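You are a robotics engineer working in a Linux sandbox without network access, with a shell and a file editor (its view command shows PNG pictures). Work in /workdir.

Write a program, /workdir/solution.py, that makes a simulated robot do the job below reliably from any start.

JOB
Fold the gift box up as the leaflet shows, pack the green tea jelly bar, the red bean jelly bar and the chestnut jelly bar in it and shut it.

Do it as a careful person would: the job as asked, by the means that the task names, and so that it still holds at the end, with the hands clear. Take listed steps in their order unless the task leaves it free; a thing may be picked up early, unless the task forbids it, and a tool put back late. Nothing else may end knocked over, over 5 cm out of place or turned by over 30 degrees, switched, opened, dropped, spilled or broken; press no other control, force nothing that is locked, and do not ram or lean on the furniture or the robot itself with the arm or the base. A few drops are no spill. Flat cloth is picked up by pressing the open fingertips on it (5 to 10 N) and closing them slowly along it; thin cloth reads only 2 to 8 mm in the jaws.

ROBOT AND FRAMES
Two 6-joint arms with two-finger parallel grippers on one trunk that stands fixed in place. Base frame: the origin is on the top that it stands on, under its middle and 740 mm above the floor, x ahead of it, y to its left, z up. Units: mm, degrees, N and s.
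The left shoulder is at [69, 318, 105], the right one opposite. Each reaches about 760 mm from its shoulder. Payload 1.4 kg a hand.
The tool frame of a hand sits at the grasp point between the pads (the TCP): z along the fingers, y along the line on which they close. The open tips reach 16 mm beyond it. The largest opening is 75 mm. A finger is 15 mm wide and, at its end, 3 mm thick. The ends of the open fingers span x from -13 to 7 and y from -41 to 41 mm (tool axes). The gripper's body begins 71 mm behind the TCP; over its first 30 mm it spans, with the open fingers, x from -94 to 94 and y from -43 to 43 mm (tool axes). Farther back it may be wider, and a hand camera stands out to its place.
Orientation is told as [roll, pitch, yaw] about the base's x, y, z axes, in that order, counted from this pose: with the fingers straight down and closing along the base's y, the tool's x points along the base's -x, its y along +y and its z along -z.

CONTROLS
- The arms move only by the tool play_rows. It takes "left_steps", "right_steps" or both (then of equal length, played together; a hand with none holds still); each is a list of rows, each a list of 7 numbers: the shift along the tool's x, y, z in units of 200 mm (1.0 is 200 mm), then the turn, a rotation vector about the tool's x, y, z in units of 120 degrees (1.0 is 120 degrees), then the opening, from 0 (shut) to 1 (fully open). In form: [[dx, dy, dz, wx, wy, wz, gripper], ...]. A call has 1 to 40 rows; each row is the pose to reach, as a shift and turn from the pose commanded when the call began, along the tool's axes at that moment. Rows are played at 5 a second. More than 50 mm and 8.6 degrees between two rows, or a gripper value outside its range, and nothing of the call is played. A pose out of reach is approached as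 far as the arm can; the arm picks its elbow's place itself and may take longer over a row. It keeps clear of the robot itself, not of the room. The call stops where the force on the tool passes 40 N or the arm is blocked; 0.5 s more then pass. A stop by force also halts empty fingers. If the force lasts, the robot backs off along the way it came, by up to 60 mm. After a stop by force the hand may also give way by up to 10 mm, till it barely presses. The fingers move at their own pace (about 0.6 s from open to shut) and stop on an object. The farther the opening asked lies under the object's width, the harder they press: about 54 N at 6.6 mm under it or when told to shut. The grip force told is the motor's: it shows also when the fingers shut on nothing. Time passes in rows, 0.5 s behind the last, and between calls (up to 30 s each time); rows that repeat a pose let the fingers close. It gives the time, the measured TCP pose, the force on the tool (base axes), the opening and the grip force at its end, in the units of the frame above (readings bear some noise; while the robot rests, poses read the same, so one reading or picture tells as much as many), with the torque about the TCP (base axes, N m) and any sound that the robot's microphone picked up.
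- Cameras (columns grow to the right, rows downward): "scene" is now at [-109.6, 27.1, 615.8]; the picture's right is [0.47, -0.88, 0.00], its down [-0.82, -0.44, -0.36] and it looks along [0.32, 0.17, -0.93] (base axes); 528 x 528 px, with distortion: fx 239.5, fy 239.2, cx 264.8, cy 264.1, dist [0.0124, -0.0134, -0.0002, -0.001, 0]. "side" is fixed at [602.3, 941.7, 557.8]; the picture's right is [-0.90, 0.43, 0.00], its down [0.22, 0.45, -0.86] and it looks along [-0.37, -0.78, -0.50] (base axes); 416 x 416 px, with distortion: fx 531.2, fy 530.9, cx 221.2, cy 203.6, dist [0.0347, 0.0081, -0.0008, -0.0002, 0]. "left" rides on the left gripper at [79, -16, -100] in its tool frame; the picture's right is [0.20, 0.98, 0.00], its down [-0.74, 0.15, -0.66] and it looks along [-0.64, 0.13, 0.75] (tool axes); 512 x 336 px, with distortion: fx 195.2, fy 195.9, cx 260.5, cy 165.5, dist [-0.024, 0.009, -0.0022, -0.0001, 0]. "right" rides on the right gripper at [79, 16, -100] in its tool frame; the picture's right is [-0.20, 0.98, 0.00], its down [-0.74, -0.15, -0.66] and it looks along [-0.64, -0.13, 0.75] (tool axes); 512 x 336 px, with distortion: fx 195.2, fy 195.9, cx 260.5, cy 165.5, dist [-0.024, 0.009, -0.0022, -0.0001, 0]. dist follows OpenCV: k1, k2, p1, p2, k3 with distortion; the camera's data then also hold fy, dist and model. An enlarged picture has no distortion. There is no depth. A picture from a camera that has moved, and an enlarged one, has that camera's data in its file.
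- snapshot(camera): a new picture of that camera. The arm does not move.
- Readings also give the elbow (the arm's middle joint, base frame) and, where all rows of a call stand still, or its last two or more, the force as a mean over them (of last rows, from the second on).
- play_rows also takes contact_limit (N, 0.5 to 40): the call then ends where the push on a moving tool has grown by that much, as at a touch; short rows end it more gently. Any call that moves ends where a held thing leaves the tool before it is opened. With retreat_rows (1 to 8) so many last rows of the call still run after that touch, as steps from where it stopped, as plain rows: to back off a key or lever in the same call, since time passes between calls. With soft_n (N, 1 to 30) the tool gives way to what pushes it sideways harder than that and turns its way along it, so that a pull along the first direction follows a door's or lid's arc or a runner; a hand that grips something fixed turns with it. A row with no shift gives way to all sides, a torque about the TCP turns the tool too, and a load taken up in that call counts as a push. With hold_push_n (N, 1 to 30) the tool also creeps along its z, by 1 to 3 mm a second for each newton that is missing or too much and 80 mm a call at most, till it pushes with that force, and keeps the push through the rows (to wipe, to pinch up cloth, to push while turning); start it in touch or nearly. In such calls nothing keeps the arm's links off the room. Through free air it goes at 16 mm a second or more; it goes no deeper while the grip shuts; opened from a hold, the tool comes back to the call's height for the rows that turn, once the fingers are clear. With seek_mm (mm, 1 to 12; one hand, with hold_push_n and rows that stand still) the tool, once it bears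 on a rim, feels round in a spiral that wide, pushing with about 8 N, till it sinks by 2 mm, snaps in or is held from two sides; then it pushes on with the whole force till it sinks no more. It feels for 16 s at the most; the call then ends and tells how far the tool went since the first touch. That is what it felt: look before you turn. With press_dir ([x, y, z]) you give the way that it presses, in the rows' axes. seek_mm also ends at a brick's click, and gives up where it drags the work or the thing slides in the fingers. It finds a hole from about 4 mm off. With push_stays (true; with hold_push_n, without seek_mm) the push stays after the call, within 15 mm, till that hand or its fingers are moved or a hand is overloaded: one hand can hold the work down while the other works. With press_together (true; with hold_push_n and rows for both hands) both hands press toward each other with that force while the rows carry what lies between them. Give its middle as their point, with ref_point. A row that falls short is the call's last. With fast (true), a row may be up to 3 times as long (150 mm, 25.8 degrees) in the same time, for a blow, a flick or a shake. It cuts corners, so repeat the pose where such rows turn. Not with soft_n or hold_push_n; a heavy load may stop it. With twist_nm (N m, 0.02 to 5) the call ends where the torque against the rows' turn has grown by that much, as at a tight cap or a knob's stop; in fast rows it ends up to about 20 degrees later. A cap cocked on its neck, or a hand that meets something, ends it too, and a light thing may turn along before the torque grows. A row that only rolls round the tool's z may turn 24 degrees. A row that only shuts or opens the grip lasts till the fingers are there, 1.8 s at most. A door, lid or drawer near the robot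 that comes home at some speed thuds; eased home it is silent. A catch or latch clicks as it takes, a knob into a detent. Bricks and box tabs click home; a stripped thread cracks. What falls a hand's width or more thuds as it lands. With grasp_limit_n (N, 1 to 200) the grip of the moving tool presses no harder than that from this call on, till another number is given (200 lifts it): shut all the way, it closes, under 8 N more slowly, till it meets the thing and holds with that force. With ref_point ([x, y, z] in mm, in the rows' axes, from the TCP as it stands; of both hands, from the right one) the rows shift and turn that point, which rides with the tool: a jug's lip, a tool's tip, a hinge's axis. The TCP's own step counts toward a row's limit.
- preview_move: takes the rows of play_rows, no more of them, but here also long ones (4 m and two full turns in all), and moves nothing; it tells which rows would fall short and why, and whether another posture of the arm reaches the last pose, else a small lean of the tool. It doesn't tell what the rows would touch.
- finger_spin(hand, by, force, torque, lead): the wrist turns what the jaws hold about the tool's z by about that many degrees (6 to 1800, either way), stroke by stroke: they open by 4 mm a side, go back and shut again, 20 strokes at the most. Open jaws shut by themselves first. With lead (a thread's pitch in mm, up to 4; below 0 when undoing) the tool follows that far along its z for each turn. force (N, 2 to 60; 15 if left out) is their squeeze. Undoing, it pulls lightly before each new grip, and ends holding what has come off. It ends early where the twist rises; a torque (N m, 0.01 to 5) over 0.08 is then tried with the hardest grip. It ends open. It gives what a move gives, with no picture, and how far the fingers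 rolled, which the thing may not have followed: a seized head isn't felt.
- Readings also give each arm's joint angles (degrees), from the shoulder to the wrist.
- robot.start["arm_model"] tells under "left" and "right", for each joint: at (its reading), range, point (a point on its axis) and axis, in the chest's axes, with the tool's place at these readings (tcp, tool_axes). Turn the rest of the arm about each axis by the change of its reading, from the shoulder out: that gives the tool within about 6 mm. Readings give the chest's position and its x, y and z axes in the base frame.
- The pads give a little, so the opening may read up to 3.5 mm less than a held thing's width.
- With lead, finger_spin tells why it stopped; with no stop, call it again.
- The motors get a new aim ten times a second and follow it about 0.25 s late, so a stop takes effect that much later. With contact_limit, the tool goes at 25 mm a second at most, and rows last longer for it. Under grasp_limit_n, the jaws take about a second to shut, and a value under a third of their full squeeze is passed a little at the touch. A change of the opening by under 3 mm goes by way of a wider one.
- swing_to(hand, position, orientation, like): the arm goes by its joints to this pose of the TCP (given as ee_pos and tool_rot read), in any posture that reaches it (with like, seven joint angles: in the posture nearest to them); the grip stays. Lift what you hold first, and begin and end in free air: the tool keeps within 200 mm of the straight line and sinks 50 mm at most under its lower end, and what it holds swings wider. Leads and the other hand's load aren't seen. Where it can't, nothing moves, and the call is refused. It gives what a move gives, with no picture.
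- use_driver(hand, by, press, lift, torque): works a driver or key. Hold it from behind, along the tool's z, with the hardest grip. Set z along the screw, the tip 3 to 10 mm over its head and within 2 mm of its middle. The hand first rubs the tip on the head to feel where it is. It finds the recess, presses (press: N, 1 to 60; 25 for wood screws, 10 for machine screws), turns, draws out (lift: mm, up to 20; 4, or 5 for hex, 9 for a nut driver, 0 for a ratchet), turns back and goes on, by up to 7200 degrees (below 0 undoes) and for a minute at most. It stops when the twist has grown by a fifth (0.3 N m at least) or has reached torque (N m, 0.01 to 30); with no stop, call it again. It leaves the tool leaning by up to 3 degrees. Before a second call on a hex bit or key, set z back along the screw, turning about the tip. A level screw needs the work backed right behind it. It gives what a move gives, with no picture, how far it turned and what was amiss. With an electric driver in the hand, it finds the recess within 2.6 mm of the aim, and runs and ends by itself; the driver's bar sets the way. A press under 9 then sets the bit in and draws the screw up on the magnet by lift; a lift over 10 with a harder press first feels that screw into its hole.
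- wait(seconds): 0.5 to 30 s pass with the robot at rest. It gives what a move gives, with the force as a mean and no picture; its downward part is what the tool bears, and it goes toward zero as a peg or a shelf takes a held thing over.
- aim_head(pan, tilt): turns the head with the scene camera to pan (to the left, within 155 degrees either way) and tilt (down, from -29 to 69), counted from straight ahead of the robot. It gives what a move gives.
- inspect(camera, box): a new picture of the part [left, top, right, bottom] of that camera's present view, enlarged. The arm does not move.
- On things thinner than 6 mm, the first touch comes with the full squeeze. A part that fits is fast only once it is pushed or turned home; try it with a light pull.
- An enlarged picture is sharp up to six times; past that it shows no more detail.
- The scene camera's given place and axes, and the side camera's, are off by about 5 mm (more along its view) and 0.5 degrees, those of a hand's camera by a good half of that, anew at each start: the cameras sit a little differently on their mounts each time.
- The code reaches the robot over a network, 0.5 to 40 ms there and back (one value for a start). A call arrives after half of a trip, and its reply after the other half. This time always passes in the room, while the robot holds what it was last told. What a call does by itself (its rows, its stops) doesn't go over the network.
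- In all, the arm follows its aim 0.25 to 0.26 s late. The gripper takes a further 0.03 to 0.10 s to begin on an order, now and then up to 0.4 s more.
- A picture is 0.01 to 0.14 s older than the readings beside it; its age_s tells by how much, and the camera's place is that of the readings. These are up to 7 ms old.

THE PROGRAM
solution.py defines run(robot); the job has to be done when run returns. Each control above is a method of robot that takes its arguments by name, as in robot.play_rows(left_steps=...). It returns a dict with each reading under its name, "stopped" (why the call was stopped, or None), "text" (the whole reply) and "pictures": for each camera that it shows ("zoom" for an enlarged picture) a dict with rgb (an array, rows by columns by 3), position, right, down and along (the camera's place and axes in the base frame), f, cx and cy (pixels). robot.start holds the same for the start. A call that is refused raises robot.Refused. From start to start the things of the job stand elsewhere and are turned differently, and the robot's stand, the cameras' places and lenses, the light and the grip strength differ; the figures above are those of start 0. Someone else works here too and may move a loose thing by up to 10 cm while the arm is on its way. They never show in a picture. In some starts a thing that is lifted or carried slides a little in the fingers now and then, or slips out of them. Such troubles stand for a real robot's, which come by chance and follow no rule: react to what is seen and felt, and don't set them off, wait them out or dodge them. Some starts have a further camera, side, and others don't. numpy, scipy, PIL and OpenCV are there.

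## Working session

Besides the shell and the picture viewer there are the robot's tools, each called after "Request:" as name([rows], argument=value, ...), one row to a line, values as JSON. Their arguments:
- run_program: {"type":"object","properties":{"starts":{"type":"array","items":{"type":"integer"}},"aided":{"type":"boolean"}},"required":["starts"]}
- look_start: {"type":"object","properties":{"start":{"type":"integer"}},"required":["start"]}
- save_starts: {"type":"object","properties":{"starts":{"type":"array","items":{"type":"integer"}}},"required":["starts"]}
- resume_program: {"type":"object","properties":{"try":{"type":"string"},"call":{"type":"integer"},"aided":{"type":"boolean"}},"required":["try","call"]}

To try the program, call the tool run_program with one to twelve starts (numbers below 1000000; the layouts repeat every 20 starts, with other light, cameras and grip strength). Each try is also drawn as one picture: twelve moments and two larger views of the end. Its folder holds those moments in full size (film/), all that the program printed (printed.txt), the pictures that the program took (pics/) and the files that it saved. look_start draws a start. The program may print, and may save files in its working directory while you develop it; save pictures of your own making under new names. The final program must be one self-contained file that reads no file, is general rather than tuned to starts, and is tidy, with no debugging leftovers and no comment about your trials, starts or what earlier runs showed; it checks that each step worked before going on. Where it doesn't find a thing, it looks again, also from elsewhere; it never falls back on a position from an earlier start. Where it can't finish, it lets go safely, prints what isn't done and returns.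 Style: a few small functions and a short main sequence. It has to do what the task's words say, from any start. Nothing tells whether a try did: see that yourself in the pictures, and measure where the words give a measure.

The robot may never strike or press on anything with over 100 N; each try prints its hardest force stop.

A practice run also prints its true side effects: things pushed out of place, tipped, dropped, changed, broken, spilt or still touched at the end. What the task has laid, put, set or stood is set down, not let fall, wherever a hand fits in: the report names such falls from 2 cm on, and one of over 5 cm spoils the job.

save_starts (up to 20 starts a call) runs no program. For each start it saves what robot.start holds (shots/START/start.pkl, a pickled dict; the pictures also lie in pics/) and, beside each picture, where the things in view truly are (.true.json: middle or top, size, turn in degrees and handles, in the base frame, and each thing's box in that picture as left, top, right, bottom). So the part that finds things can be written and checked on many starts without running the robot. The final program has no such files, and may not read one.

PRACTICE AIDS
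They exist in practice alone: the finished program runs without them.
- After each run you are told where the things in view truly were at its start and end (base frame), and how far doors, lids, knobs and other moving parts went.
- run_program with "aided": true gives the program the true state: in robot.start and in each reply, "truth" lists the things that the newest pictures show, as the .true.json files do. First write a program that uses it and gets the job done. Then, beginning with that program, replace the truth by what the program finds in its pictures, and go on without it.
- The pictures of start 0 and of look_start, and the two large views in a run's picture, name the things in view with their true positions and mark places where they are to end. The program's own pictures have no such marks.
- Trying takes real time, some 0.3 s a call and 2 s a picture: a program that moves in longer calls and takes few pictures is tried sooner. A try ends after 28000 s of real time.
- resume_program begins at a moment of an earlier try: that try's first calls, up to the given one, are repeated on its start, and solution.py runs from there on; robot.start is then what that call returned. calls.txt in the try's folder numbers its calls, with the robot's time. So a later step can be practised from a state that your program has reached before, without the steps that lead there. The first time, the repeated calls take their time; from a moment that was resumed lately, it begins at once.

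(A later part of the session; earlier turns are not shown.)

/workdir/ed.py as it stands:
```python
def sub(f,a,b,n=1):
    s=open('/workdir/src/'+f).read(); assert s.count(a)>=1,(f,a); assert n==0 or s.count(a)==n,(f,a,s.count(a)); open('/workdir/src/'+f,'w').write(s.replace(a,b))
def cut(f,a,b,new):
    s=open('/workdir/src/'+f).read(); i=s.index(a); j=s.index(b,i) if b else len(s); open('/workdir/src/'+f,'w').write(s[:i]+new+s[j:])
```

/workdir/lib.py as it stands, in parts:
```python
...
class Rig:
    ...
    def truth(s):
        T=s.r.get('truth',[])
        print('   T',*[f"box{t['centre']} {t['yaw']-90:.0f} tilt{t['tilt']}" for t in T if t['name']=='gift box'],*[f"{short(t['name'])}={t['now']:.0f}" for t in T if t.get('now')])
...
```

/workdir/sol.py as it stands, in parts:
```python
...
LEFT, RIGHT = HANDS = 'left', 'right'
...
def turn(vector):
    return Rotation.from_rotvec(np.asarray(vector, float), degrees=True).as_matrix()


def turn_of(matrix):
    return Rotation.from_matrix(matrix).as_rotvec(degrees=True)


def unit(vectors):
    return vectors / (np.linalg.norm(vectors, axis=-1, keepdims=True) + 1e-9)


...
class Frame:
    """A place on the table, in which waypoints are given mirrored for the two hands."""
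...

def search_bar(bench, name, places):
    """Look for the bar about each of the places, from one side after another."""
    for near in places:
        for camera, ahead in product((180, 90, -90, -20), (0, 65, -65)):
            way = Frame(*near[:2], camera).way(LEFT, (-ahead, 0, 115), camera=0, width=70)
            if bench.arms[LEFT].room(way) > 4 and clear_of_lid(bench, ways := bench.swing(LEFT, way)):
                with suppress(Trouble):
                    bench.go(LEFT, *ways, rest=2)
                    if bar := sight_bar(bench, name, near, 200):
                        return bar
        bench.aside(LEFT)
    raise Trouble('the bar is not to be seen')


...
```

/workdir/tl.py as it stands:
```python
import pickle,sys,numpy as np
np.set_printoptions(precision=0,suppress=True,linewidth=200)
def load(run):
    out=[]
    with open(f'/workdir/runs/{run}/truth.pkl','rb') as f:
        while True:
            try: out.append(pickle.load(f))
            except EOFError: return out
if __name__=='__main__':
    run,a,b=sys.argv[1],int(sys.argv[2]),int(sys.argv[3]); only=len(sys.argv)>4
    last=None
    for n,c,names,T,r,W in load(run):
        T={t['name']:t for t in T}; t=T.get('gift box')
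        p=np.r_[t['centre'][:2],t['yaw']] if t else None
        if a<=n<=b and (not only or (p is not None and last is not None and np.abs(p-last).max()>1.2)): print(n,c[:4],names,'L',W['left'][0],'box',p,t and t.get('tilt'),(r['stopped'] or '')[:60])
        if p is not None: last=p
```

```bash
cd /workdir; python3 - <<'E'
from ed import *
sub('e_bars.py','''def search_bar(bench, name, places):''','''def viewpoint(bench, near, camera, ahead):
    """A waypoint for looking down about a point. Far from the arm's foot, the wrist leans toward it."""
    way = Frame(*near[:2], camera).way(LEFT, (-ahead, 0, 115), camera=0, width=70)
    inward = (bench.arms[LEFT].joint_points[0] - way.point) * (1, 1, 0)
    lean = np.interp(np.linalg.norm(inward), (380, 470), (0, 15))
    return replace(way, axes=turn(lean * unit(np.cross((0, 0, 1), inward))) @ way.axes)


def search_bar(bench, name, places):''')
sub('e_bars.py','''            way = Frame(*near[:2], camera).way(LEFT, (-ahead, 0, 115), camera=0, width=70)
            if bench''','''            way = viewpoint(bench, near, camera, ahead)
            if bench''')
E
./mk.sh; cat sol.py tail.py > solution.py; python3 dry2.py 19 | tail; python3 - <<'E'
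from tl import *
for run in ('086_start72','086_start75','086_start79','086_start99'):
    last={}
    for n,c,names,T,r,W in load(run):
        for t in T:
            if 'jelly' in t['name'] or 'tray' in t['name']:
                p=np.array(t['centre'])
                if t['name'] in last and np.linalg.norm(p-last[t['name']])>3 and last[t['name']][2]<15 and p[2]<15: print(run,n,names[0],t['name'],last[t['name']],p)
                last[t['name']]=p
E
```

```text
   pick green tea (27, 0) 52 [-0.1  0.9]
   pick red bean (27, 0) 28 [-0.   0.9]
   pick chestnut (-9, 12) 1 [-0.1  1. ]
   pick chestnut (27, 0) 37 [-0.9  0. ]
start 19 sim s 615 calls 274
086_start72 250 set_down:1181 green tea jelly bar [276. -51.  11.] [278. -57.  11.]
086_start72 290 slide:792 green tea jelly bar [278. -57.  11.] [272. -52.  11.]
086_start72 290 slide:792 red bean jelly bar [279. -17.  11.] [274. -13.  11.]
086_start72 290 slide:792 chestnut jelly bar [279.  24.  11.] [275.  28.  11.]
086_start72 298 let_go:765 green tea jelly bar [273. -52.  11.] [272. -49.  11.]
086_start72 298 let_go:765 red bean jelly bar [275. -13.  11.] [274. -10.  11.]
086_start72 319 slide:792 green tea jelly bar [271. -50.  11.] [265. -88.  11.]
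086_start72 319 slide:792 red bean jelly bar [274. -11.  11.] [268. -49.  11.]
086_start72 319 slide:792 chestnut jelly bar [276.  30.  11.] [269.  -7.  11.]
086_start72 345 shut_lid:1355 green tea jelly bar [264. -92.  11.] [260. -92.  11.]
086_start72 345 shut_lid:1355 red bean jelly bar [267. -52.  11.] [263. -52.  11.]
086_start72 355 press:1369 chestnut jelly bar [266. -11.  11.] [263. -10.  11.]
086_start75 215 set_down:1181 green tea jelly bar [275. 195.  13.] [274. 195.   9.]
086_start75 246 set_down:1181 green tea jelly bar [282. -51.  11.] [283. -56.  11.]
086_start75 266 set_down:1181 chestnut jelly bar [278.  35.  14.] [279.  35.  11.]
086_start75 283 fold_wing:1270 green tea jelly bar [284. -56.  11.] [287. -54.  11.]
086_start75 284 fold_wing:1271 green tea jelly bar [287. -54.  11.] [290. -53.  11.]
086_start75 294 slide:792 green tea jelly bar [289. -53.  11.] [280. -57.  11.]
086_start75 294 slide:792 red bean jelly bar [279.  -7.  11.] [272. -10.  11.]
086_start75 294 slide:792 chestnut jelly bar [283.  37.  11.] [277.  34.  11.]
086_start75 308 pinch_front:781 green tea jelly bar [280. -58.  11.] [276. -59.  11.]
086_start75 309 slide:792 green tea jelly bar [276. -59.  11.] [268. -96.  11.]
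086_start75 309 slide:792 red bean jelly bar [269. -12.  11.] [260. -49.  11.]
086_start75 309 slide:792 chestnut jelly bar [275.  32.  11.] [266.  -5.  11.]
086_start75 345 press:1369 green tea jelly bar [269. -97.  11.] [265. -98.  11.]
086_start79 53 move_tray:836 green tea jelly bar [192. 168.  13.] [193. 165.  13.]
086_start79 54 slide:792 green tea jelly bar [193. 165.  13.] [ -9. 157.  13.]
086_start79 54 slide:792 red bean jelly bar [121. 160.  13.] [-81. 152.  13.]
086_start79 54 slide:792 chestnut jelly bar [ 49. 156.  13.] [-153.  148.   13.]
086_start79 54 slide:792 sweets tray [121. 160.   6.] [-81. 152.   6.]
086_start79 220 slide:792 green tea jelly bar [ -9. 158.  13.] [270. 169.  14.]
086_start79 220 slide:792 red bean jelly bar [-81. 152.  13.] [199. 160.  14.]
086_start79 220 slide:792 chestnut jelly bar [-153.  147.   13.] [127. 152.  14.]
086_start79 220 slide:792 sweets tray [-81. 152.   6.] [198. 160.   7.]
086_start99 53 move_tray:836 green tea jelly bar [192. 168.  13.] [193. 165.  13.]
086_start99 54 slide:792 green tea jelly bar [193. 165.  13.] [ -5. 160.  13.]
086_start99 54 slide:792 red bean jelly bar [121. 160.  13.] [-77. 156.  13.]
086_start99 54 slide:792 chestnut jelly bar [ 49. 156.  13.] [-149.  152.   13.]
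086_start99 54 slide:792 sweets tray [121. 161.   6.] [-77. 156.   6.]
086_start99 219 slide:792 green tea jelly bar [ -6. 164.  13.] [265. 172.  13.]
086_start99 219 slide:792 red bean jelly bar [-78. 157.  13.] [193. 164.  13.]
086_start99 219 slide:792 chestnut jelly bar [-150.  153.   13.] [122. 157.  13.]
086_start99 219 slide:792 sweets tray [-78. 158.   6.] [193. 164.   6.]
```

View /workdir/runs/086_start99/film.png

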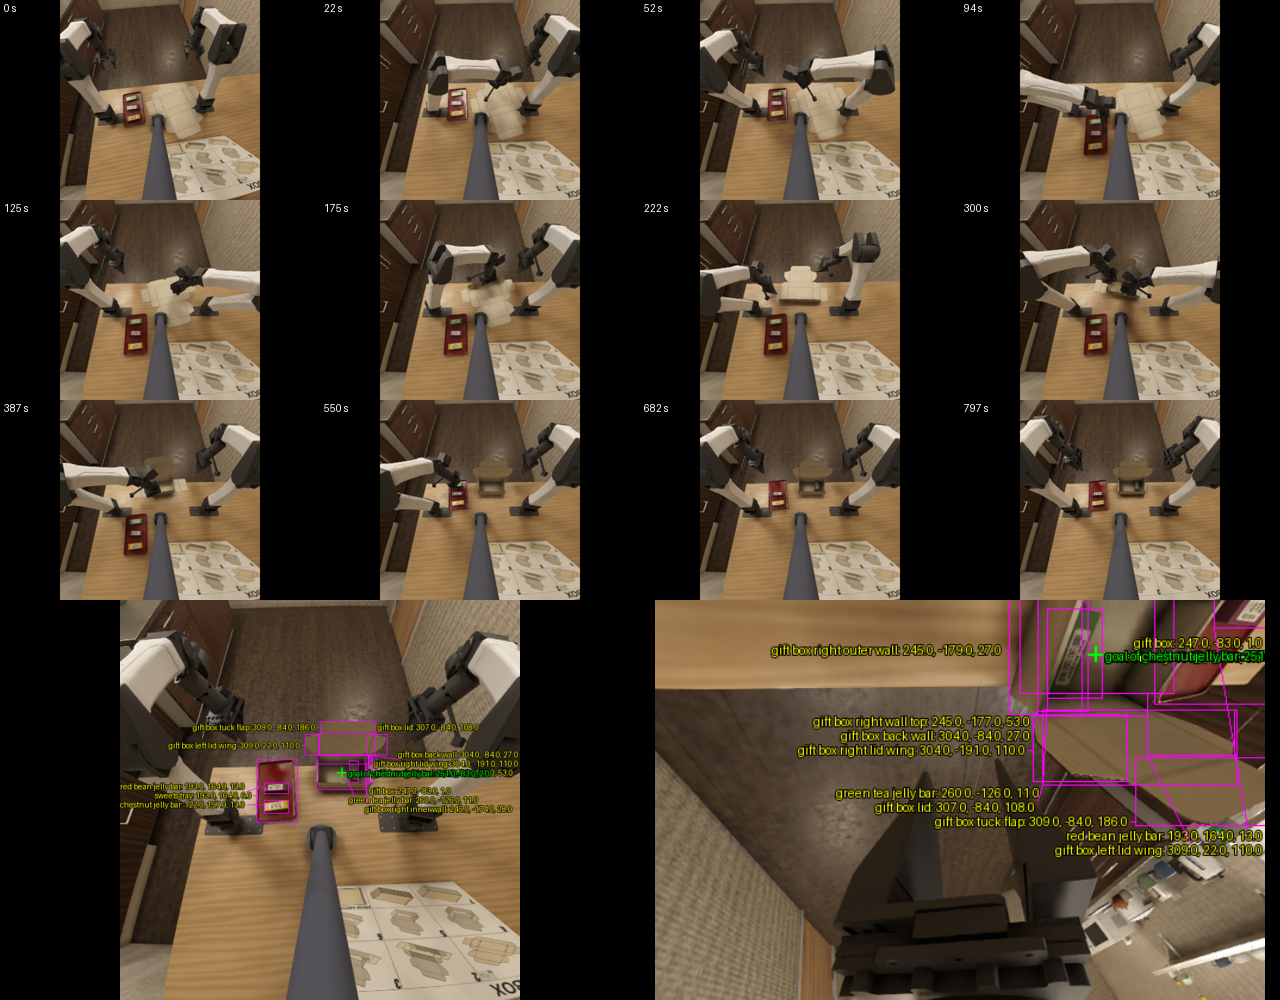

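Request:
run_program(starts=[99,119,139], aided=true)

```text
start 99: the program ran to its end; ended at 847 s after 367 calls; force stops 0; side effects: none; picture: runs/087_start99/film.png
truly, at the start (base frame, mm): gift box middle [151.0, -131.0, 1.0], turned 104.0 degrees; green tea jelly bar middle [192.0, 168.0, 13.0], turned 97.0 degrees; gift box inside top [147.0, -132.0, 2.0], turned 104.0 degrees; red bean jelly bar middle [120.0, 162.0, 13.0], turned 90.0 degrees; chestnut jelly bar middle [49.0, 157.0, 13.0], turned 96.0 degrees; gift box left front ear middle [257.0, -227.0, 1.0], turned to -0.0 degrees (shut 90.0, open 0.0); gift box left inner wall middle [194.0, -304.0, 1.0], turned to 0.0 degrees (shut 90.0, open 0.0); gift box left wall top middle [187.0, -277.0, 1.0], turned to 0.0 degrees (shut 90.0, open 0.0); gift box left outer wall middle [180.0, -250.0, 1.0], turned to -0.0 degrees (shut 90.0, open 0.0); gift box front wall middle [230.0, -112.0, 1.0], turned to 0.0 degrees (shut 90.0, open 0.0); gift box left back ear middle [101.0, -265.0, 1.0], turned to 0.0 degrees (shut 90.0, open 0.0); sweets tray middle [120.0, 162.0, 6.0], turned 94.0 degrees; gift box right front ear middle [201.0, 2.0, 1.0], turned to -0.0 degrees (shut 90.0, open 0.0); gift box back wall middle [71.0, -151.0, 1.0], turned to -0.0 degrees (shut 90.0, open 0.0); gift box left lid wing middle [16.0, -275.0, 1.0], turned to 0.0 degrees (shut 90.0, open 0.0); gift box right inner wall middle [108.0, 41.0, 1.0], turned to 0.0 degrees (shut 90.0, open 0.0)
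truly, at the end (base frame, mm): gift box middle [246.0, -26.0, 1.0], turned -100.0 degrees; green tea jelly bar middle [252.0, -67.0, 11.0], turned 172.0 degrees; gift box inside top [250.0, -27.0, 2.0], turned -100.0 degrees; red bean jelly bar middle [253.0, -22.0, 11.0], turned 171.0 degrees; chestnut jelly bar middle [259.0, 24.0, 11.0], turned 171.0 degrees; gift box right lid wing middle [261.0, -137.0, 106.0], turned to 7.0 degrees (shut 90.0, open 0.0); gift box right wall top middle [230.0, -118.0, 53.0], turned to 89.1 degrees (shut 90.0, open 0.0); gift box right back ear middle [260.0, -124.0, 25.0], turned to 89.5 degrees (shut 90.0, open 0.0); gift box left lid wing middle [300.0, 73.0, 107.0], turned to 0.1 degrees (shut 90.0, open 0.0); gift box right outer wall middle [229.0, -121.0, 27.0], turned to 89.5 degrees (shut 90.0, open 0.0); gift box right inner wall middle [230.0, -115.0, 28.0], turned to 90.1 degrees (shut 90.0, open 0.0); gift box right front ear middle [198.0, -113.0, 26.0], turned to 89.5 degrees (shut 90.0, open 0.0); gift box left wall top middle [262.0, 66.0, 53.0], turned to 96.9 degrees (shut 90.0, open 0.0); gift box left outer wall middle [263.0, 69.0, 27.0], turned to 89.5 degrees (shut 90.0, open 0.0); gift box lid middle [282.0, -32.0, 105.0], turned to 17.6 degrees (shut 90.0, open 0.0); gift box left back ear middle [293.0, 61.0, 25.0], turned to 89.5 degrees (shut 90.0, open 0.0)
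truly, parts that move: gift box left front ear turns from 90 (shut) to 0 (open) degrees: -0 at the start, -11.3 to 146.2 on the way, 89.5 at the end; gift box left inner wall turns from 90 (shut) to 0 (open) degrees: 0 at the start, 0 to 104.6 on the way, 82.3 at the end; gift box left wall top turns from 90 (shut) to 0 (open) degrees: 0 at the start, -0.7 to 99.8 on the way, 96.9 at the end; gift box left outer wall turns from 90 (shut) to 0 (open) degrees: -0 at the start, -0.6 to 90.5 on the way, 89.5 at the end; gift box front wall turns from 90 (shut) to 0 (open) degrees: 0 at the start, 0 to 143.1 on the way, 89 at the end; gift box left back ear turns from 90 (shut) to 0 (open) degrees: 0 at the start, -27.6 to 149.7 on the way, 89.5 at the end; gift box right front ear turns from 90 (shut) to 0 (open) degrees: -0 at the start, -11.3 to 158 on the way, 89.5 at the end; gift box back wall turns from 90 (shut) to 0 (open) degrees: -0 at the start, -0.3 to 151.8 on the way, 91.5 at the end

0@2 (141,-131,-165) -0 -1 1 (141,-131,-165) -1 -1 2
1@48 (141,-131,-165) -1 -1 2
2@63 (216,-59,-166) -0 -1 0 (215,-59,-166) 87 0 -0 =87
3@84 (230,3,-68) 87 -0 0 (182,3,-1) 86 -1 1 (182,3,-1) 86 -0 -0
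4@105 (181,2,-1) 85 90 3 =90
5@118 (228,-0,-9) 86 79 -0 =86 =88
6@137 (237,-0,9) 87 81 -1 =93 =84
7@156 !#169 stopped in row 2 (right hand): the held thing left the tool; the comma
 (238,-0,9) 90 89 1 =90 =90 =90
8@182 (233,-0,-9) 90 90 -0 =90 =90 =90
9@205 (235,-81,-1) 90 89 1
10@228 (235,-81,-1) 90 89 1
11@247 (235,-81,-1) 90 89 1
12@275 (235,-81,-1) 89 88 1
13@303 (235,-81,-1) 89 88 1
14@318 (214,-34,-26) 88 90 16 =1Trying to fold the right wing: the right wing stands at 1 degrees
 (237,-28,-12) 87 92 17 =4Trying to fold the right wing: the right wing stands at 4 degrees
 (234,-24,-9) 89 92 17 =7Trying to fold the right wing: the right wing stands at 7 degrees
Giving up (it has failed three times). Not done: fold the right wing, fold the left wing, fold the tuck, shut the lid, square the box up

start 119: the program ran to its end; ended at 1122 s after 458 calls; force stops 0; side effects: none; picture: runs/087_start119/film.png
truly, at the start (base frame, mm): gift box middle [151.0, -131.0, 1.0], turned 104.0 degrees; green tea jelly bar middle [192.0, 168.0, 13.0], turned 97.0 degrees; gift box inside top [147.0, -132.0, 2.0], turned 104.0 degrees; red bean jelly bar middle [120.0, 162.0, 13.0], turned 90.0 degrees; chestnut jelly bar middle [49.0, 157.0, 13.0], turned 96.0 degrees; gift box left front ear middle [257.0, -227.0, 1.0], turned to -0.0 degrees (shut 90.0, open 0.0); gift box left inner wall middle [194.0, -304.0, 1.0], turned to 0.0 degrees (shut 90.0, open 0.0); gift box left wall top middle [187.0, -277.0, 1.0], turned to 0.0 degrees (shut 90.0, open 0.0); gift box left outer wall middle [180.0, -250.0, 1.0], turned to -0.0 degrees (shut 90.0, open 0.0); gift box front wall middle [230.0, -112.0, 1.0], turned to 0.0 degrees (shut 90.0, open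 0.0); gift box left back ear middle [101.0, -265.0, 1.0], turned to 0.0 degrees (shut 90.0, open 0.0); sweets tray middle [120.0, 162.0, 6.0], turned 94.0 degrees; gift box right front ear middle [201.0, 2.0, 1.0], turned to -0.0 degrees (shut 90.0, open 0.0); gift box back wall middle [71.0, -151.0, 1.0], turned to -0.0 degrees (shut 90.0, open 0.0); gift box left lid wing middle [16.0, -275.0, 1.0], turned to 0.0 degrees (shut 90.0, open 0.0); gift box right inner wall middle [108.0, 41.0, 1.0], turned to 0.0 degrees (shut 90.0, open 0.0)
truly, at the end (base frame, mm): gift box middle [201.0, -29.0, 1.0], turned -77.0 degrees; green tea jelly bar middle [216.0, -74.0, 11.0], turned -169.0 degrees; gift box inside top [205.0, -28.0, 2.0], turned -77.0 degrees; red bean jelly bar middle [209.0, -35.0, 11.0], turned -165.0 degrees; chestnut jelly bar middle [200.0, 6.0, 11.0], turned -169.0 degrees; gift box right wall top middle [222.0, -120.0, 53.0], turned to 88.2 degrees (shut 90.0, open 0.0); gift box right back ear middle [252.0, -113.0, 25.0], turned to 89.5 degrees (shut 90.0, open 0.0); gift box right outer wall middle [223.0, -122.0, 27.0], turned to 89.5 degrees (shut 90.0, open 0.0); gift box right inner wall middle [221.0, -117.0, 28.0], turned to 91.0 degrees (shut 90.0, open 0.0); gift box right lid wing middle [218.0, -114.0, 33.0], turned to 92.4 degrees (shut 90.0, open 0.0); gift box right front ear middle [191.0, -127.0, 26.0], turned to 89.5 degrees (shut 90.0, open 0.0); gift box left back ear middle [211.0, 69.0, 25.0], turned to 89.5 degrees (shut 90.0, open 0.0); sweets tray middle [133.0, 158.0, 6.0], turned 94.0 degrees; gift box left wall top middle [181.0, 63.0, 53.0], turned to 88.3 degrees (shut 90.0, open 0.0); gift box left outer wall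 middle [180.0, 65.0, 27.0], turned to 89.5 degrees (shut 90.0, open 0.0); gift box left inner wall middle [181.0, 60.0, 28.0], turned to 90.9 degrees (shut 90.0, open 0.0)
truly, parts that move: gift box left front ear turns from 90 (shut) to 0 (open) degrees: -0 at the start, -12.9 to 148.1 on the way, 89.5 at the end; gift box left inner wall turns from 90 (shut) to 0 (open) degrees: 0 at the start, 0 to 102.1 on the way, 90.9 at the end; gift box left wall top turns from 90 (shut) to 0 (open) degrees: 0 at the start, -0.7 to 98 on the way, 88.3 at the end; gift box left outer wall turns from 90 (shut) to 0 (open) degrees: -0 at the start, -0.6 to 90.5 on the way, 89.5 at the end; gift box front wall turns from 90 (shut) to 0 (open) degrees: 0 at the start, 0 to 143.9 on the way, 89 at the end; gift box left back ear turns from 90 (shut) to 0 (open) degrees: 0 at the start, -27.6 to 151.2 on the way, 89.5 at the end; gift box right front ear turns from 90 (shut) to 0 (open) degrees: -0 at the start, -12.9 to 153.5 on the way, 89.5 at the end; gift box back wall turns from 90 (shut) to 0 (open) degrees: -0 at the start, -0.3 to 151.9 on the way, 91.4 at the end

0@2 (146,-128,-166) -0 -1 1 (146,-128,-166) -0 -1 2
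1@48 (146,-128,-166) -1 -1 2
2@63 (220,-61,-168) -0 -0 0 (220,-61,-167) 87 0 -0 =87
3@84 (228,-1,-69) 87 -1 1 (188,1,-1) 86 -1 1 (188,1,-1) 86 -1 0
4@105 (186,0,-1) 85 93 0 =93
5@118 #138 look FAILED
 (239,-0,-9) 87 80 17 =87 =89
6@140 (242,-1,9) 87 77 -0 =93 =86
7@159 !#172 stopped in row 2 (right hand): the held thing left the tool; the comma
 (242,-1,9) 90 91 1 =89 =90 =90
8@185 !#196 stopped in row 2 (left hand): the held thing left the tool; the comman
 (242,-2,-8) 89 90 -1 =90 =90 =90
9@209 (243,-83,-0) 89 89 0
10@232 (243,-83,-0) 89 89 1
11@251 (243,-86,0) 89 89 1
12@270 (244,-89,0) 88 89 1
13@298 (244,-89,0) 88 89 0Trying to put the tray back: the tray does not follow the hand
 (244,-89,1) 88 90 -0Trying to put the tray back: the tray does not follow the hand
 (244,-89,1) 88 90 0
14@351 (240,-31,-10) 89 91 9 =1Trying to fold the right wing: the right wing stands at 1 degrees
 (243,-28,-9) 89 92 4 =94
15@381 (247,-29,4) 91 93 5 =92
16@396 #413 look FAILED
 (206,-24,12) 96 88 -12 =45 =-12Trying to fold the tuck: the tuck stands at 45 degrees
 (204,-25,12) 96 84 -19 =73 =-19
17@430 (202,-26,12) 89 87 4 (197,-22,13) 95 86 96 =96
18@450 (195,-23,13) 92 90 92 =92The box is folded, packed and shut.

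start 139: the program ran to its end; ended at 769 s after 365 calls; force stops 0; side effects: gift tray was pushed out of place; picture: runs/087_start139/film.png
truly, at the start (base frame, mm): gift box middle [151.0, -131.0, 1.0], turned 104.0 degrees; green tea jelly bar middle [192.0, 168.0, 13.0], turned 97.0 degrees; gift box inside top [147.0, -132.0, 2.0], turned 104.0 degrees; red bean jelly bar middle [120.0, 162.0, 13.0], turned 90.0 degrees; chestnut jelly bar middle [49.0, 157.0, 13.0], turned 96.0 degrees; gift box left front ear middle [257.0, -227.0, 1.0], turned to -0.0 degrees (shut 90.0, open 0.0); gift box left inner wall middle [194.0, -304.0, 1.0], turned to 0.0 degrees (shut 90.0, open 0.0); gift box left wall top middle [187.0, -277.0, 1.0], turned to 0.0 degrees (shut 90.0, open 0.0); gift box left outer wall middle [180.0, -250.0, 1.0], turned to -0.0 degrees (shut 90.0, open 0.0); gift box front wall middle [230.0, -112.0, 1.0], turned to 0.0 degrees (shut 90.0, open 0.0); gift box left back ear middle [101.0, -265.0, 1.0], turned to 0.0 degrees (shut 90.0, open 0.0); sweets tray middle [120.0, 162.0, 6.0], turned 94.0 degrees; gift box right front ear middle [201.0, 2.0, 1.0], turned to -0.0 degrees (shut 90.0, open 0.0); gift box back wall middle [71.0, -151.0, 1.0], turned to -0.0 degrees (shut 90.0, open 0.0); gift box left lid wing middle [16.0, -275.0, 1.0], turned to 0.0 degrees (shut 90.0, open 0.0); gift box right inner wall middle [108.0, 41.0, 1.0], turned to 0.0 degrees (shut 90.0, open 0.0)
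truly, at the end (base frame, mm): gift box middle [246.0, -96.0, 1.0], turned -90.0 degrees; green tea jelly bar middle [255.0, -140.0, 11.0], turned -180.0 degrees; gift box inside top [250.0, -96.0, 2.0], turned -90.0 degrees; red bean jelly bar middle [256.0, -99.0, 11.0], turned -178.0 degrees; chestnut jelly bar middle [254.0, -55.0, 11.0], turned 179.0 degrees; gift box right lid wing middle [304.0, -202.0, 110.0], turned to 0.2 degrees (shut 90.0, open 0.0); gift box right wall top middle [246.0, -189.0, 53.0], turned to 88.9 degrees (shut 90.0, open 0.0); gift box right back ear middle [278.0, -189.0, 26.0], turned to 89.5 degrees (shut 90.0, open 0.0); gift box right outer wall middle [246.0, -192.0, 27.0], turned to 89.5 degrees (shut 90.0, open 0.0); gift box right inner wall middle [246.0, -187.0, 28.0], turned to 90.9 degrees (shut 90.0, open 0.0); gift box right front ear middle [214.0, -189.0, 26.0], turned to 89.5 degrees (shut 90.0, open 0.0); sweets tray middle [176.0, 162.0, 6.0], turned 95.0 degrees; gift box lid middle [303.0, -95.0, 108.0], turned to 0.7 degrees (shut 90.0, open 0.0); gift box tuck flap middle [304.0, -95.0, 186.0], turned to 0.0 degrees (shut 90.0, open 0.0); gift box left lid wing middle [303.0, 11.0, 110.0], turned to 0.2 degrees (shut 90.0, open 0.0); gift box back wall middle [302.0, -95.0, 27.0], turned to 88.8 degrees (shut 90.0, open 0.0)
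truly, parts that move: gift box left front ear turns from 90 (shut) to 0 (open) degrees: -0 at the start, -13.4 to 147.5 on the way, 89.5 at the end; gift box left inner wall turns from 90 (shut) to 0 (open) degrees: 0 at the start, -0.1 to 104.5 on the way, 91.5 at the end; gift box left wall top turns from 90 (shut) to 0 (open) degrees: 0 at the start, -0.7 to 101 on the way, 88.9 at the end; gift box left outer wall turns from 90 (shut) to 0 (open) degrees: -0 at the start, -0.6 to 90.5 on the way, 89.5 at the end; gift box front wall turns from 90 (shut) to 0 (open) degrees: 0 at the start, 0 to 144.2 on the way, 88.9 at the end; gift box left back ear turns from 90 (shut) to 0 (open) degrees: 0 at the start, -27.9 to 151.8 on the way, 89.5 at the end; gift box right front ear turns from 90 (shut) to 0 (open) degrees: -0 at the start, -13.4 to 153 on the way, 89.5 at the end; gift box back wall turns from 90 (shut) to 0 (open) degrees: -0 at the start, -0.2 to 152.6 on the way, 88.8 at the end

0@2 (146,-122,-166) -0 -1 1 (146,-122,-166) -0 -1 2
1@48 (146,-122,-166) -0 -1 2
2@63 (219,-63,-168) 0 -0 0 (217,-64,-167) 87 1 -1 =87
3@84 (226,4,-68) 87 0 -0 (190,3,-1) 86 -0 0 (190,3,-1) 86 0 -0
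4@105 (189,2,-1) 85 91 3 =91
5@118 (237,-0,-9) 87 81 0 =87 =89
6@137 (241,1,9) 87 77 -1 =90 =85
7@156 !#169 stopped in row 2 (right hand): the held thing left the tool; the comma
 (240,2,9) 90 90 1 =89 =90 =90
8@182 !#193 stopped in row 2 (left hand): the held thing left the tool; the comman
 (240,-4,-8) 89 90 -0 =90 =90 =90
9@206 (241,-85,0) 90 91 -1
10@229 (242,-85,0) 89 90 0
11@248 (241,-85,0) 89 90 0
12@276 (242,-86,0) 88 90 0
13@304 (242,-86,0) 89 90 -0Trying to put the tray back: the tray does not follow the hand
 (242,-86,0) 89 90 0Trying to put the tray back: the tray does not follow the hand
 (242,-86,0) 89 91 -1Trying to put the tray back: the tray does not follow the hand
Giving up (it has failed three times). Not done: put the tray back, fold the right wing, fold the left wing, fold the tuck, shut the lid, square the box up
```

```bash
cd /workdir; cat > tl.py <<'E'
import pickle,sys,numpy as np
np.set_printoptions(precision=0,suppress=True,linewidth=200)
def load(run):
    out=[]
    with open(f'/workdir/runs/{run}/truth.pkl','rb') as f:
        while True:
            try: out.append(pickle.load(f))
            except EOFError: return out
if __name__=='__main__':
    run,a,b=sys.argv[1],int(sys.argv[2]),int(sys.argv[3]); what=sys.argv[4:]
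    for n,c,names,T,r,W in load(run):
        if not(a<=n<=b and c=='play_rows'): continue
        T={t['name']:t for t in T}; o=[]
        for w in what:
            if w in 'LR': h={'L':'left','R':'right'}[w]; o.append(f"{w}{W[h][0]}F{np.array(r[h+'_force'])}w{r[h+'_gripper_width']:.0f}")
            else:
                t=T.get({'box':'gift box','tray':'sweets tray'}.get(w,'gift box '+w))
                o.append('-' if not t else f"{w}={t['now']:.0f}" if 'now' in t else f"{w}{np.r_[t['centre'],t['yaw']+90*(w=='box'),t.get('tilt',0)]}")
        print(n,names[0],*o,(r['stopped'] or '')[:30])
E
python3 tl.py 087_start139 304 345 L tray; python3 tl.py 087_start99 303 333 L R box lid tray
```

```text
305 find_tray:676 L[349. 328. 106.]F[-2. -1. -1.]w0 tray[193. 162.   6.  96.   0.] 
307 move_tray:834 L[290. 120.  80.]F[-2.  1. -1.]w28 tray[193. 162.   6.  96.   0.] 
308 move_tray:835 L[293. 113.   9.]F[-0.  0. -1.]w28 tray[193. 162.   6.  96.   0.] 
309 move_tray:836 L[293. 113.   8.]F[1. 0. 0.]w0 tray[193. 162.   6.  96.   0.] 
310 slide:792 L[230. 106.   9.]F[1. 0. 1.]w0 tray[189. 162.   6.  96.   0.] 
311 let_go:764 L[222. 110.   7.]F[ 0.  0. -0.]w28 tray[189. 162.   6.  96.   0.] 
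312 let_go:765 L[220. 116.  79.]F[-1.  0. -1.]w28 tray[189. 162.   6.  96.   0.] 
313 move_tray:839 L[229. 112.  80.]F[-0.  2. -1.]w28 tray[189. 162.   6.  96.   0.] 
314 find_tray:676 L[349. 328. 104.]F[-1. -1. -1.]w0 tray[189. 162.   6.  96.   0.] 
316 open_hand:773 L[349. 329. 103.]F[-0. -0.  1.]w40 tray[189. 162.   6.  96.   0.] 
317 open_hand:774 L[349. 328. 126.]F[2. 1. 1.]w40 tray[189. 162.   6.  96.   0.] 
318 open_hand:773 L[349. 328. 127.]F[ 1. -1. -0.]w40 tray[189. 162.   6.  96.   0.] 
319 open_hand:774 L[350. 328. 127.]F[1. 0. 0.]w40 tray[189. 162.   6.  96.   0.] 
320 aside:639 L[294. 245.  98.]F[ 0. -0. -0.]w0 tray[189. 162.   6.  96.   0.] 
324 find_tray:676 L[349. 330. 105.]F[-2.  1. -1.]w0 tray[189. 162.   6.  96.   0.] 
326 move_tray:834 L[287. 118.  80.]F[-2.  0. -0.]w28 tray[189. 162.   6.  96.   0.] 
327 move_tray:835 L[288. 113.   8.]F[-0.  0.  0.]w28 tray[189. 162.   6.  96.   0.] 
328 move_tray:836 L[288. 112.   8.]F[0. 0. 0.]w0 tray[189. 162.   6.  96.   0.] 
329 slide:792 L[232. 104.   9.]F[1. 0. 1.]w0 tray[184. 161.   6.  96.   0.] 
330 let_go:764 L[227. 104.   8.]F[ 0.  1. -1.]w28 tray[183. 164.   6.  96.   0.] 
331 let_go:765 L[219. 117.  77.]F[-0.  0. -2.]w28 tray[183. 164.   6.  96.   0.] 
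332 move_tray:839 L[229. 113.  80.]F[-1. -0.  0.]w28 tray[183. 164.   6.  96.   0.] 
333 find_tray:676 L[349. 329. 104.]F[-2. -0. -0.]w0 tray[183. 164.   6.  96.   0.] 
335 open_hand:773 L[348. 328. 104.]F[-2. -1. -1.]w40 tray[183. 164.   6.  96.   0.] 
336 open_hand:774 L[348. 329. 127.]F[-0. -1. -1.]w40 tray[183. 164.   6.  96.   0.] 
337 open_hand:773 L[349. 329. 127.]F[-0. -0. -0.]w40 tray[183. 164.   6.  96.   0.] 
338 open_hand:774 L[349. 329. 127.]F[-0. -0. -1.]w40 tray[183. 164.   6.  96.   0.] 
339 aside:639 L[294. 247.  98.]F[ 0.  0. -0.]w0 tray[183. 164.   6.  96.   0.] 
343 find_tray:676 L[348. 329. 106.]F[-1. -1. -1.]w0 tray[183. 164.   6.  96.   0.] 
345 move_tray:834 L[279. 120.  80.]F[-3.  1. -1.]w28 tray[183. 164.   6.  96.   0.] 
304 find_tray:676 L[350. 332. 107.]F[ 1. -0. -0.]w0 R[ 295. -281.   96.]F[-0.  0. -0.]w0 box[246. -83.   1.  -2.   0.] lid=1 tray[193. 165.   6.  95.   0.] 
306 move_tray:834 L[282. 120.  79.]F[-2.  1. -2.]w28 R[ 295. -281.   96.]F[-0.  0.  1.]w0 box[246. -83.   1.  -2.   0.] - tray[193. 165.   6.  95.   0.] 
307 move_tray:835 L[284. 115.   6.]F[-0.  0.  0.]w28 R[ 295. -281.   96.]F[-0.  1. -0.]w0 box[246. -83.   1.  -2.   0.] - tray[193. 165.   6.  95.   0.] 
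308 move_tray:836 L[283. 115.   5.]F[-2.  0.  0.]w3 R[ 295. -281.   96.]F[ 0. -0. -1.]w0 box[246. -83.   1.  -2.   0.] - tray[192. 170.   6.  96.   0.] 
309 slide:792 L[212. 105.   5.]F[1. 0. 2.]w3 R[ 295. -281.   96.]F[-0.  0.  0.]w0 box[246. -83.   1.  -2.   0.] - tray[123. 166.   6.  93.   0.] 
310 let_go:764 L[209. 105.   3.]F[ 0. -0. -1.]w28 R[ 295. -281.   96.]F[-0. -0. -0.]w0 box[246. -83.   1.  -2.   0.] - tray[123. 166.   6.  93.   0.] 
311 let_go:765 L[207. 110.  76.]F[-0.  0. -1.]w28 R[ 295. -281.   96.]F[ 0. -0.  0.]w0 box[246. -83.   1.  -2.   0.] - tray[123. 166.   6.  93.   0.] 
312 move_tray:839 L[227. 112.  79.]F[-2.  2. -1.]w28 R[ 295. -281.   96.]F[-1.  0. -1.]w0 box[246. -83.   1.  -2.   0.] - - 
313 find_tray:676 L[349. 332. 107.]F[-3. -1. -1.]w0 R[ 295. -281.   96.]F[ 0. -0. -1.]w0 box[246. -83.   1.  -2.   0.] lid=1 - 
315 aside:639 L[294. 249.  99.]F[0. 0. 0.]w0 R[ 295. -281.   96.]F[-1.  0.  0.]w0 box[246. -83.   1.  -2.   0.] lid=1 tray[123. 166.   6.  93.   0.] 
319 pinch_front:780 L[188. -33.  36.]F[ 1. -1.  3.]w40 R[ 295. -281.   96.]F[ 0.  0. -0.]w0 box[ 256. -107.    1.   -2.    0.] - - 
320 pinch_front:781 L[188. -32.  35.]F[0. 1. 5.]w2 R[ 295. -281.   96.]F[ 0. -1.  1.]w0 box[ 257. -104.    2.   -1.    1.] - - 
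321 slide:792 L[191.  24.  35.]F[ 1. -2.  6.]w2 R[ 295. -281.   96.]F[-0.  0. -0.]w0 box[248. -57.   3. -10.   1.] lid=0 tray[123. 166.   6.  93.   0.] 
322 hold:801 L[189.  28.  31.]F[-0. -3. 17.]w2 R[ 295. -281.   96.]F[0. 0. 0.]w0 box[248. -57.   3. -10.   1.] lid=0 tray[123. 166.   6.  93.   0.] 
323 fold_wing:1276 L[190.  27.  32.]F[-1. -3. 17.]w2 R[ 311. -149.   91.]F[ 2. -2.  0.]w0 box[248. -57.   3. -10.   1.] lid=0 - 
324 fold_wing:1277 L[189.  27.  32.]F[-2. -4. 17.]w2 R[ 273. -123.  110.]F[ 2. -2.  1.]w44 box[244. -58.   3. -12.   1.] lid=32 - 
325 fold_wing:1278 L[189.  27.  32.]F[-1. -4. 17.]w2 R[ 293. -102.  110.]F[ 1. -1.  1.]w28 box[245. -58.   3. -12.   1.] lid=23 - 
326 fold_wing:1279 L[189.  27.  32.]F[-1. -3. 17.]w2 R[282. -98. 105.]F[-0.  0.  1.]w0 box[245. -58.   3. -11.   1.] lid=25 - 
327 fold_wing:1281 L[189.  27.  32.]F[-1. -2. 18.]w2 R[ 262. -192.  126.]F[ 0.  1. -1.]w44 box[244. -58.   3. -12.   1.] - - 
328 let_go:764 L[185.  38.  25.]F[-0. -1.  2.]w30 R[ 262. -192.  126.]F[ 0. -0.  0.]w44 box[231. -45.   1. -23.   0.] - - 
329 let_go:765 L[189.  80.  84.]F[-1. -0. -1.]w30 R[ 262. -192.  126.]F[-0.  0. -0.]w44 box[226. -35.   1. -27.   0.] - tray[123. 166.   6.  93.   0.] 
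330 aside:639 L[294. 247.  99.]F[-0.  0. -0.]w0 R[ 295. -245.   97.]F[ 0.  0. -0.]w0 box[226. -35.   1. -27.   0.] lid=15 - 
```

```bash
cd /workdir; python3 tl.py 087_start119 351 365 L R box lid; python3 tl.py 087_start119 396 412 L R box lid "tuck flap"; python3 tl.py 087_start119 118 137 L R box lid "back wall"
```

```text
352 pinch_front:780 L[186. -31.  24.]F[1. 0. 2.]w40 R[ 294. -290.   99.]F[ 0.  0. -1.]w0 box[248. -93.   1.   1.   0.] - 
353 pinch_front:781 L[186. -31.  24.]F[-0.  0.  2.]w1 R[ 294. -290.   99.]F[-0. -1.  1.]w0 box[249. -93.   1.   0.   0.] - 
354 slide:792 L[195.  34.  24.]F[-1. -2.  1.]w1 R[ 294. -290.   99.]F[ 0. -1.  0.]w0 box[246. -38.   2.  -9.   1.] lid=0 
355 hold:801 L[194.  37.  22.]F[ 0. -2. 14.]w1 R[ 294. -290.   99.]F[0. 1. 0.]w0 box[246. -37.   2.  -9.   1.] lid=0 
356 fold_wing:1276 L[194.  37.  22.]F[ 1. -4. 14.]w1 R[ 318. -152.   90.]F[ 3. -0.  1.]w0 box[246. -37.   2.  -9.   1.] lid=0 
357 fold_wing:1277 L[193.  37.  22.]F[ 0. -2. 14.]w1 R[ 283. -125.  109.]F[ 1. -1.  1.]w44 box[243. -38.   2. -11.   1.] lid=18 
358 fold_wing:1278 L[193.  37.  22.]F[-0. -2. 14.]w1 R[ 300. -102.  109.]F[ 0. -0.  0.]w28 box[243. -38.   2. -11.   1.] lid=12 
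359 fold_wing:1279 L[193.  37.  22.]F[-1. -2. 14.]w1 R[289. -99. 103.]F[ 1. -0.  0.]w0 box[243. -37.   2. -11.   1.] lid=13 
360 fold_wing:1281 L[193.  38.  22.]F[ 1. -0. 15.]w1 R[ 268. -193.  126.]F[-1.  1. -1.]w45 box[242. -38.   2. -11.   1.] - 
361 let_go:764 L[193.  39.  23.]F[ 1. -0. -0.]w30 R[ 268. -193.  126.]F[-0.  0.  0.]w45 box[245. -36.   1. -10.   0.] - 
362 let_go:765 L[196.  74.  87.]F[-0.  0. -2.]w30 R[ 268. -193.  126.]F[-1.  0.  0.]w45 box[245. -34.   1. -10.   0.] - 
363 aside:639 L[296. 244.  97.]F[ 1. -1. -0.]w0 R[ 294. -246.   98.]F[-0. -0. -0.]w0 box[245. -34.   1. -10.   0.] - 
397 pinch_front:780 L[296. 245.  98.]F[ 0. -1.  1.]w0 R[190. -94.  21.]F[2. 0. 2.]w40 box[251. -32.   1.   4.   0.] lid=6 - 
398 pinch_front:781 L[296. 245.  98.]F[-0. -1. -0.]w0 R[189. -94.  20.]F[ 0. -1.  1.]w1 box[247. -33.   1.   4.   0.] lid=6 - 
399 slide:792 L[296. 245.  98.]F[1. 0. 0.]w0 R[163. -95.  20.]F[ 1.  1. -0.]w1 box[211. -27.   1.  12.   0.] lid=6 - 
400 hold:801 L[296. 245.  98.]F[-1.  0.  1.]w0 R[162. -98.  19.]F[ 0.  3. 12.]w1 box[210. -27.   1.  12.   0.] lid=6 - 
401 fold_tuck:1298 L[234.  -0. 192.]F[-0. -0.  1.]w56 R[162. -98.  19.]F[ 0.  2. 11.]w1 box[210. -27.   1.  12.   0.] lid=6 tuck flap=0 
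402 fold_tuck:1299 L[234.  -1. 191.]F[-1.  0.  0.]w1 R[162. -98.  19.]F[ 1.  2. 13.]w1 box[210. -27.   1.  12.   0.] lid=7 tuck flap=4 
403 fold_tuck:1300 L[310.  18. 124.]F[-2.  1.  2.]w1 R[162. -98.  19.]F[ 1.  2. 12.]w1 box[210. -27.   1.  12.   0.] lid=-42 tuck flap=134 
404 fold_tuck:1301 L[274.   9. 172.]F[ 0.  2. -1.]w1 R[162. -98.  19.]F[-0.  1. 13.]w1 box[210. -27.   1.  12.   0.] lid=-14 tuck flap=74 
405 fold_tuck:1302 L[273.   9. 173.]F[ 0.  0. -0.]w34 R[162. -98.  19.]F[ 0.  1. 13.]w1 box[210. -27.   1.  12.   0.] lid=-15 tuck flap=73 
406 fold_tuck:1303 L[237.  30. 194.]F[ 0. -0. -1.]w34 R[162. -98.  19.]F[ 0. -0. 15.]w1 box[210. -27.   1.  12.   0.] lid=-15 tuck flap=73 
407 let_go:764 L[237.  30. 194.]F[ 0. -1. -0.]w34 R[160. -96.  21.]F[1. 0. 0.]w30 box[210. -27.   1.  12.   0.] lid=-15 tuck flap=73 
408 let_go:765 L[237.  30. 194.]F[1. 0. 0.]w34 R[ 169. -131.   87.]F[-1.  1. -1.]w30 box[210. -27.   1.  12.   0.] lid=-15 tuck flap=73 
409 aside:639 L[296. 244.  97.]F[-1.  1. -1.]w0 R[ 294. -247.   99.]F[0. 0. 0.]w0 box[210. -27.   1.  12.   0.] - - 
119 pinch_front:780 L[296. 247.  98.]F[-1.  1.  0.]w0 R[127. -58.  24.]F[ 0. -1.  2.]w40 box[191.  -2.   1.  -1.   0.] lid=1 back wall=91 
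120 pinch_front:781 L[296. 247.  98.]F[-0.  0.  0.]w0 R[127. -59.  23.]F[-0. -0.  1.]w1 box[190.  -3.   1.  -1.   0.] lid=1 back wall=89 
121 slide:792 L[296. 247.  98.]F[ 0.  1. -0.]w0 R[173. -50.  22.]F[-0. -1.  1.]w1 box[242.  -1.   1.  -9.   0.] lid=1 back wall=89 
122 hold:801 L[296. 247.  98.]F[-0. -2.  0.]w0 R[171. -53.  20.]F[ 1.  3. 14.]w1 box[242.  -2.   1.  -9.   0.] lid=1 back wall=89 
123 fold_ears:973 L[179. 138.  13.]F[-0. -1. -0.]w0 R[171. -53.  20.]F[ 0.  2. 13.]w1 box[242.  -2.   1.  -9.   0.] - back wall=89 
124 fold_ears:974 L[239.  96.  15.]F[1. 0. 0.]w0 R[172. -53.  20.]F[-0.  1. 12.]w1 box[243.  -2.   1.  -9.   0.] - - 
125 fold_ears:975 L[343. 113.  14.]F[ 2.  0. -1.]w0 R[172. -53.  20.]F[ 1.  2. 13.]w1 box[242.  -2.   1.  -9.   0.] - - 
126 fold_ears:976 L[273.  87.  14.]F[2. 1. 0.]w0 R[171. -53.  20.]F[ 1.  1. 13.]w1 box[242.  -2.   1.  -9.   0.] - back wall=89 
127 fold_ears:977 L[263. 148.  70.]F[1. 0. 2.]w72 R[171. -53.  20.]F[ 0.  0. 13.]w1 box[242.  -2.   1.  -9.   0.] - - 
128 fold_ears:978 L[255.  82.  18.]F[-2.  3. -0.]w41 R[172. -53.  20.]F[ 1.  2. 12.]w1 box[243.  -2.   1.  -9.   0.] - back wall=87 
129 fold_ears:979 L[252.  60.  18.]F[-0.  1.  0.]w60 R[172. -53.  20.]F[-0.  1. 13.]w1 box[243.  -2.   1.  -9.   0.] - back wall=81 
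131 fold_ears:981 L[250.  70.  66.]F[-1.  1. -1.]w30 R[172. -54.  20.]F[ 1. -1. 14.]w1 box[243.  -2.   1.  -9.   0.] lid=1 back wall=75 
132 let_go:764 L[250.  70.  66.]F[-0.  0.  0.]w30 R[172. -51.  22.]F[-0. -1. -0.]w30 box[243.  -2.   1.  -9.   0.] lid=0 back wall=75 
133 let_go:765 L[250.  70.  66.]F[-1. -0. -1.]w30 R[170. -83.  87.]F[ 1. -0. -2.]w30 box[243.  -2.   1.  -9.   0.] lid=0 back wall=75 
134 aside:639 L[296. 246.  99.]F[ 0. -1.  0.]w0 R[ 294. -246.   98.]F[-0. -0.  0.]w0 box[243.  -2.   1.  -9.   0.] - - 
```

```bash
cd /workdir; cat > t51.py <<'E'
from tl import *
from sol import *
import re
for run in ('086_start72','086_start75','086_start79','087_start99','087_start119','087_start139'):
    L=load(run)
    def box(e):
        t={t['name']:t for t in e[3]}.get('gift box'); return t and np.r_[t['centre'][:2],t['yaw']+90]
    for i,e in enumerate(L):
        if e[2][0].startswith('slide') and e[2][1].startswith('hold'):
            pre,a,b,c=L[i-3],L[i-1],e,L[i+1]
            h=max(HANDS,key=lambda h:np.linalg.norm(a[5][h][0]-L[i-3][5][h][0]))
            B0,Ba,Bb,Bc=box(pre),box(a),box(b),box(c)
            if any(x is None for x in (B0,Ba,Bb,Bc)): continue
            def pred(B,p,q):
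                (p0,R0),(p1,R1)=p[5][h],q[5][h]; yaw=turn_of(R1@R0.T)[2]
                return np.r_[(p1+turn([0,0,yaw])@(np.r_[B[:2],p0[2]]-p0))[:2],B[2]+yaw]
            print(run[4:],e[0],h[0],'pinch',Ba-B0,'move',Bc-B0,'err slide',pred(B0,a,b)-Bc,'err press',pred(B0,a,c)-Bc,'at',Bc)
E
python3 t51.py
```

```text
start72 125 r pinch [0. 0. 0.] move [26. -1.  1.] err slide [ 2. -1. -0.] err press [ 3. -4. -0.] at [267.  -2.   0.]
start72 290 l pinch [0. 0. 0.] move [-5.  4. -2.] err slide [2. 2. 1.] err press [-1.  4.  0.] at [267.  -5.   0.]
start72 319 r pinch [-1.  0. -1.] move [ -8. -39.   1.] err slide [ 2. -0.  0.] err press [ 2. -4.  1.] at [260. -40.   0.]
start75 114 r pinch [0. 0. 0.] move [30.  0.  1.] err slide [ 2. -2. -1.] err press [ 1. -4. -1.] at [270.  -7.   0.]
start75 294 r pinch [0. 0. 0.] move [-7. -4. -2.] err slide [-1.  1.  0.] err press [-2. -2. -0.] at [270.  -7.   0.]
start75 309 r pinch [-2.  0.  0.] move [-11. -38.   1.] err slide [ 4. -1. -1.] err press [ 2. -4. -1.] at [259. -46.   0.]
start79 121 r pinch [-2.  0. -1.] move [48.  0. -8.] err slide [ 2. -1.  0.] err press [ 1. -3.  0.] at [242.  -8.  -9.]
start79 140 l pinch [2. 0. 1.] move [ 7. -2. 19.] err slide [-1.  4. -1.] err press [-1.  6. -1.] at [250. -10.   9.]
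start79 185 r pinch [1. 0. 0.] move [  0.   0. -19.] err slide [-5. -1.  1.] err press [-6. -4.  1.] at [251.  -9. -10.]
start79 210 l pinch [ 4. -1.  0.] move [  2. -83.   9.] err slide [-2.  1. -0.] err press [-3.  3. -0.] at [250. -93.   0.]
start99 121 r pinch [0. 0. 0.] move [46. -3. -8.] err slide [ 1. -1.  0.] err press [-0. -3.  0.] at [239.  -1. -10.]
start99 140 l pinch [0. 1. 0.] move [ 9.  0. 18.] err slide [-1.  4.  0.] err press [-1.  6.  0.] at [249.  -2.   8.]
start99 185 r pinch [1. 0. 0.] move [ -1.   1. -18.] err slide [-3. -2.  0.] err press [-4. -5.  0.] at [249.  -1. -10.]
start99 209 l pinch [1. 0. 1.] move [  2. -84.   9.] err slide [ 0.  1. -0.] err press [ 1.  4. -0.] at [247. -86.  -1.]
start99 321 l pinch [ 11. -21.   1.] move [ 2. 26. -8.] err slide [-6. 22. -0.] err press [-8. 26. -0.] at [248. -57. -10.]
start99 336 l pinch [ 5. -5.  1.] move [29.  2. 18.] err slide [-7.  8. -0.] err press [-7. 11. -0.] at [255. -33.  -9.]
start99 351 l pinch [1. 0. 0.] move [-1.  2.  3.] err slide [-2.  1.  1.] err press [-2.  3.  1.] at [248. -28.  -9.]
start119 121 r pinch [-1. -1.  0.] move [51.  0. -8.] err slide [ 2. -1.  0.] err press [ 1. -3.  0.] at [242.  -2.  -9.]
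start119 143 l pinch [ 2. -1.  0.] move [ 3. -2. 18.] err slide [-1.  2. -0.] err press [-1.  5. -0.] at [246.  -4.   9.]
start119 188 r pinch [-1.  0.  0.] move [  1.   2. -18.] err slide [-1. -1.  0.] err press [-2. -5.  0.] at [248.  -2.  -9.]
start119 213 l pinch [ 4. -1.  0.] move [  1. -81.   8.] err slide [-4.  1.  0.] err press [-3.  3.  0.] at [247. -86.   0.]
start119 354 l pinch [ 1.  0. -1.] move [ -2.  56. -10.] err slide [0. 1. 1.] err press [-0.  4.  1.] at [246. -37.  -9.]
start119 369 l pinch [ 1. -1. -1.] move [3. 3. 1.] err slide [-2.  1.  1.] err press [-2.  3.  1.] at [248. -31.  -9.]
start119 384 r pinch [1. 3. 1.] move [-2.  8. 17.] err slide [ 1. -2. -1.] err press [-0. -4. -1.] at [245. -23.   8.]
start119 399 r pinch [-4. -1.  0.] move [-41.   5.   8.] err slide [ 5.  2. -0.] err press [ 5. -1. -0.] at [210. -27.  12.]
start139 121 r pinch [0. 0. 0.] move [47. -2. -8.] err slide [ 1. -2.  0.] err press [-0. -3.  0.] at [240.  -8.  -9.]
start139 140 l pinch [-3.  1.  0.] move [ 4.  1. 18.] err slide [ 5.  2. -0.] err press [ 6.  5. -0.] at [245.  -8.   9.]
start139 185 r pinch [ 0. -1.  0.] move [  5.  -3. -18.] err slide [-4.  1.  0.] err press [-5. -1.  0.] at [249. -10.  -9.]
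start139 210 l pinch [-2.  1.  0.] move [  2. -81.   7.] err slide [ 2. -1.  0.] err press [2. 2. 0.] at [246. -94.   0.]
```

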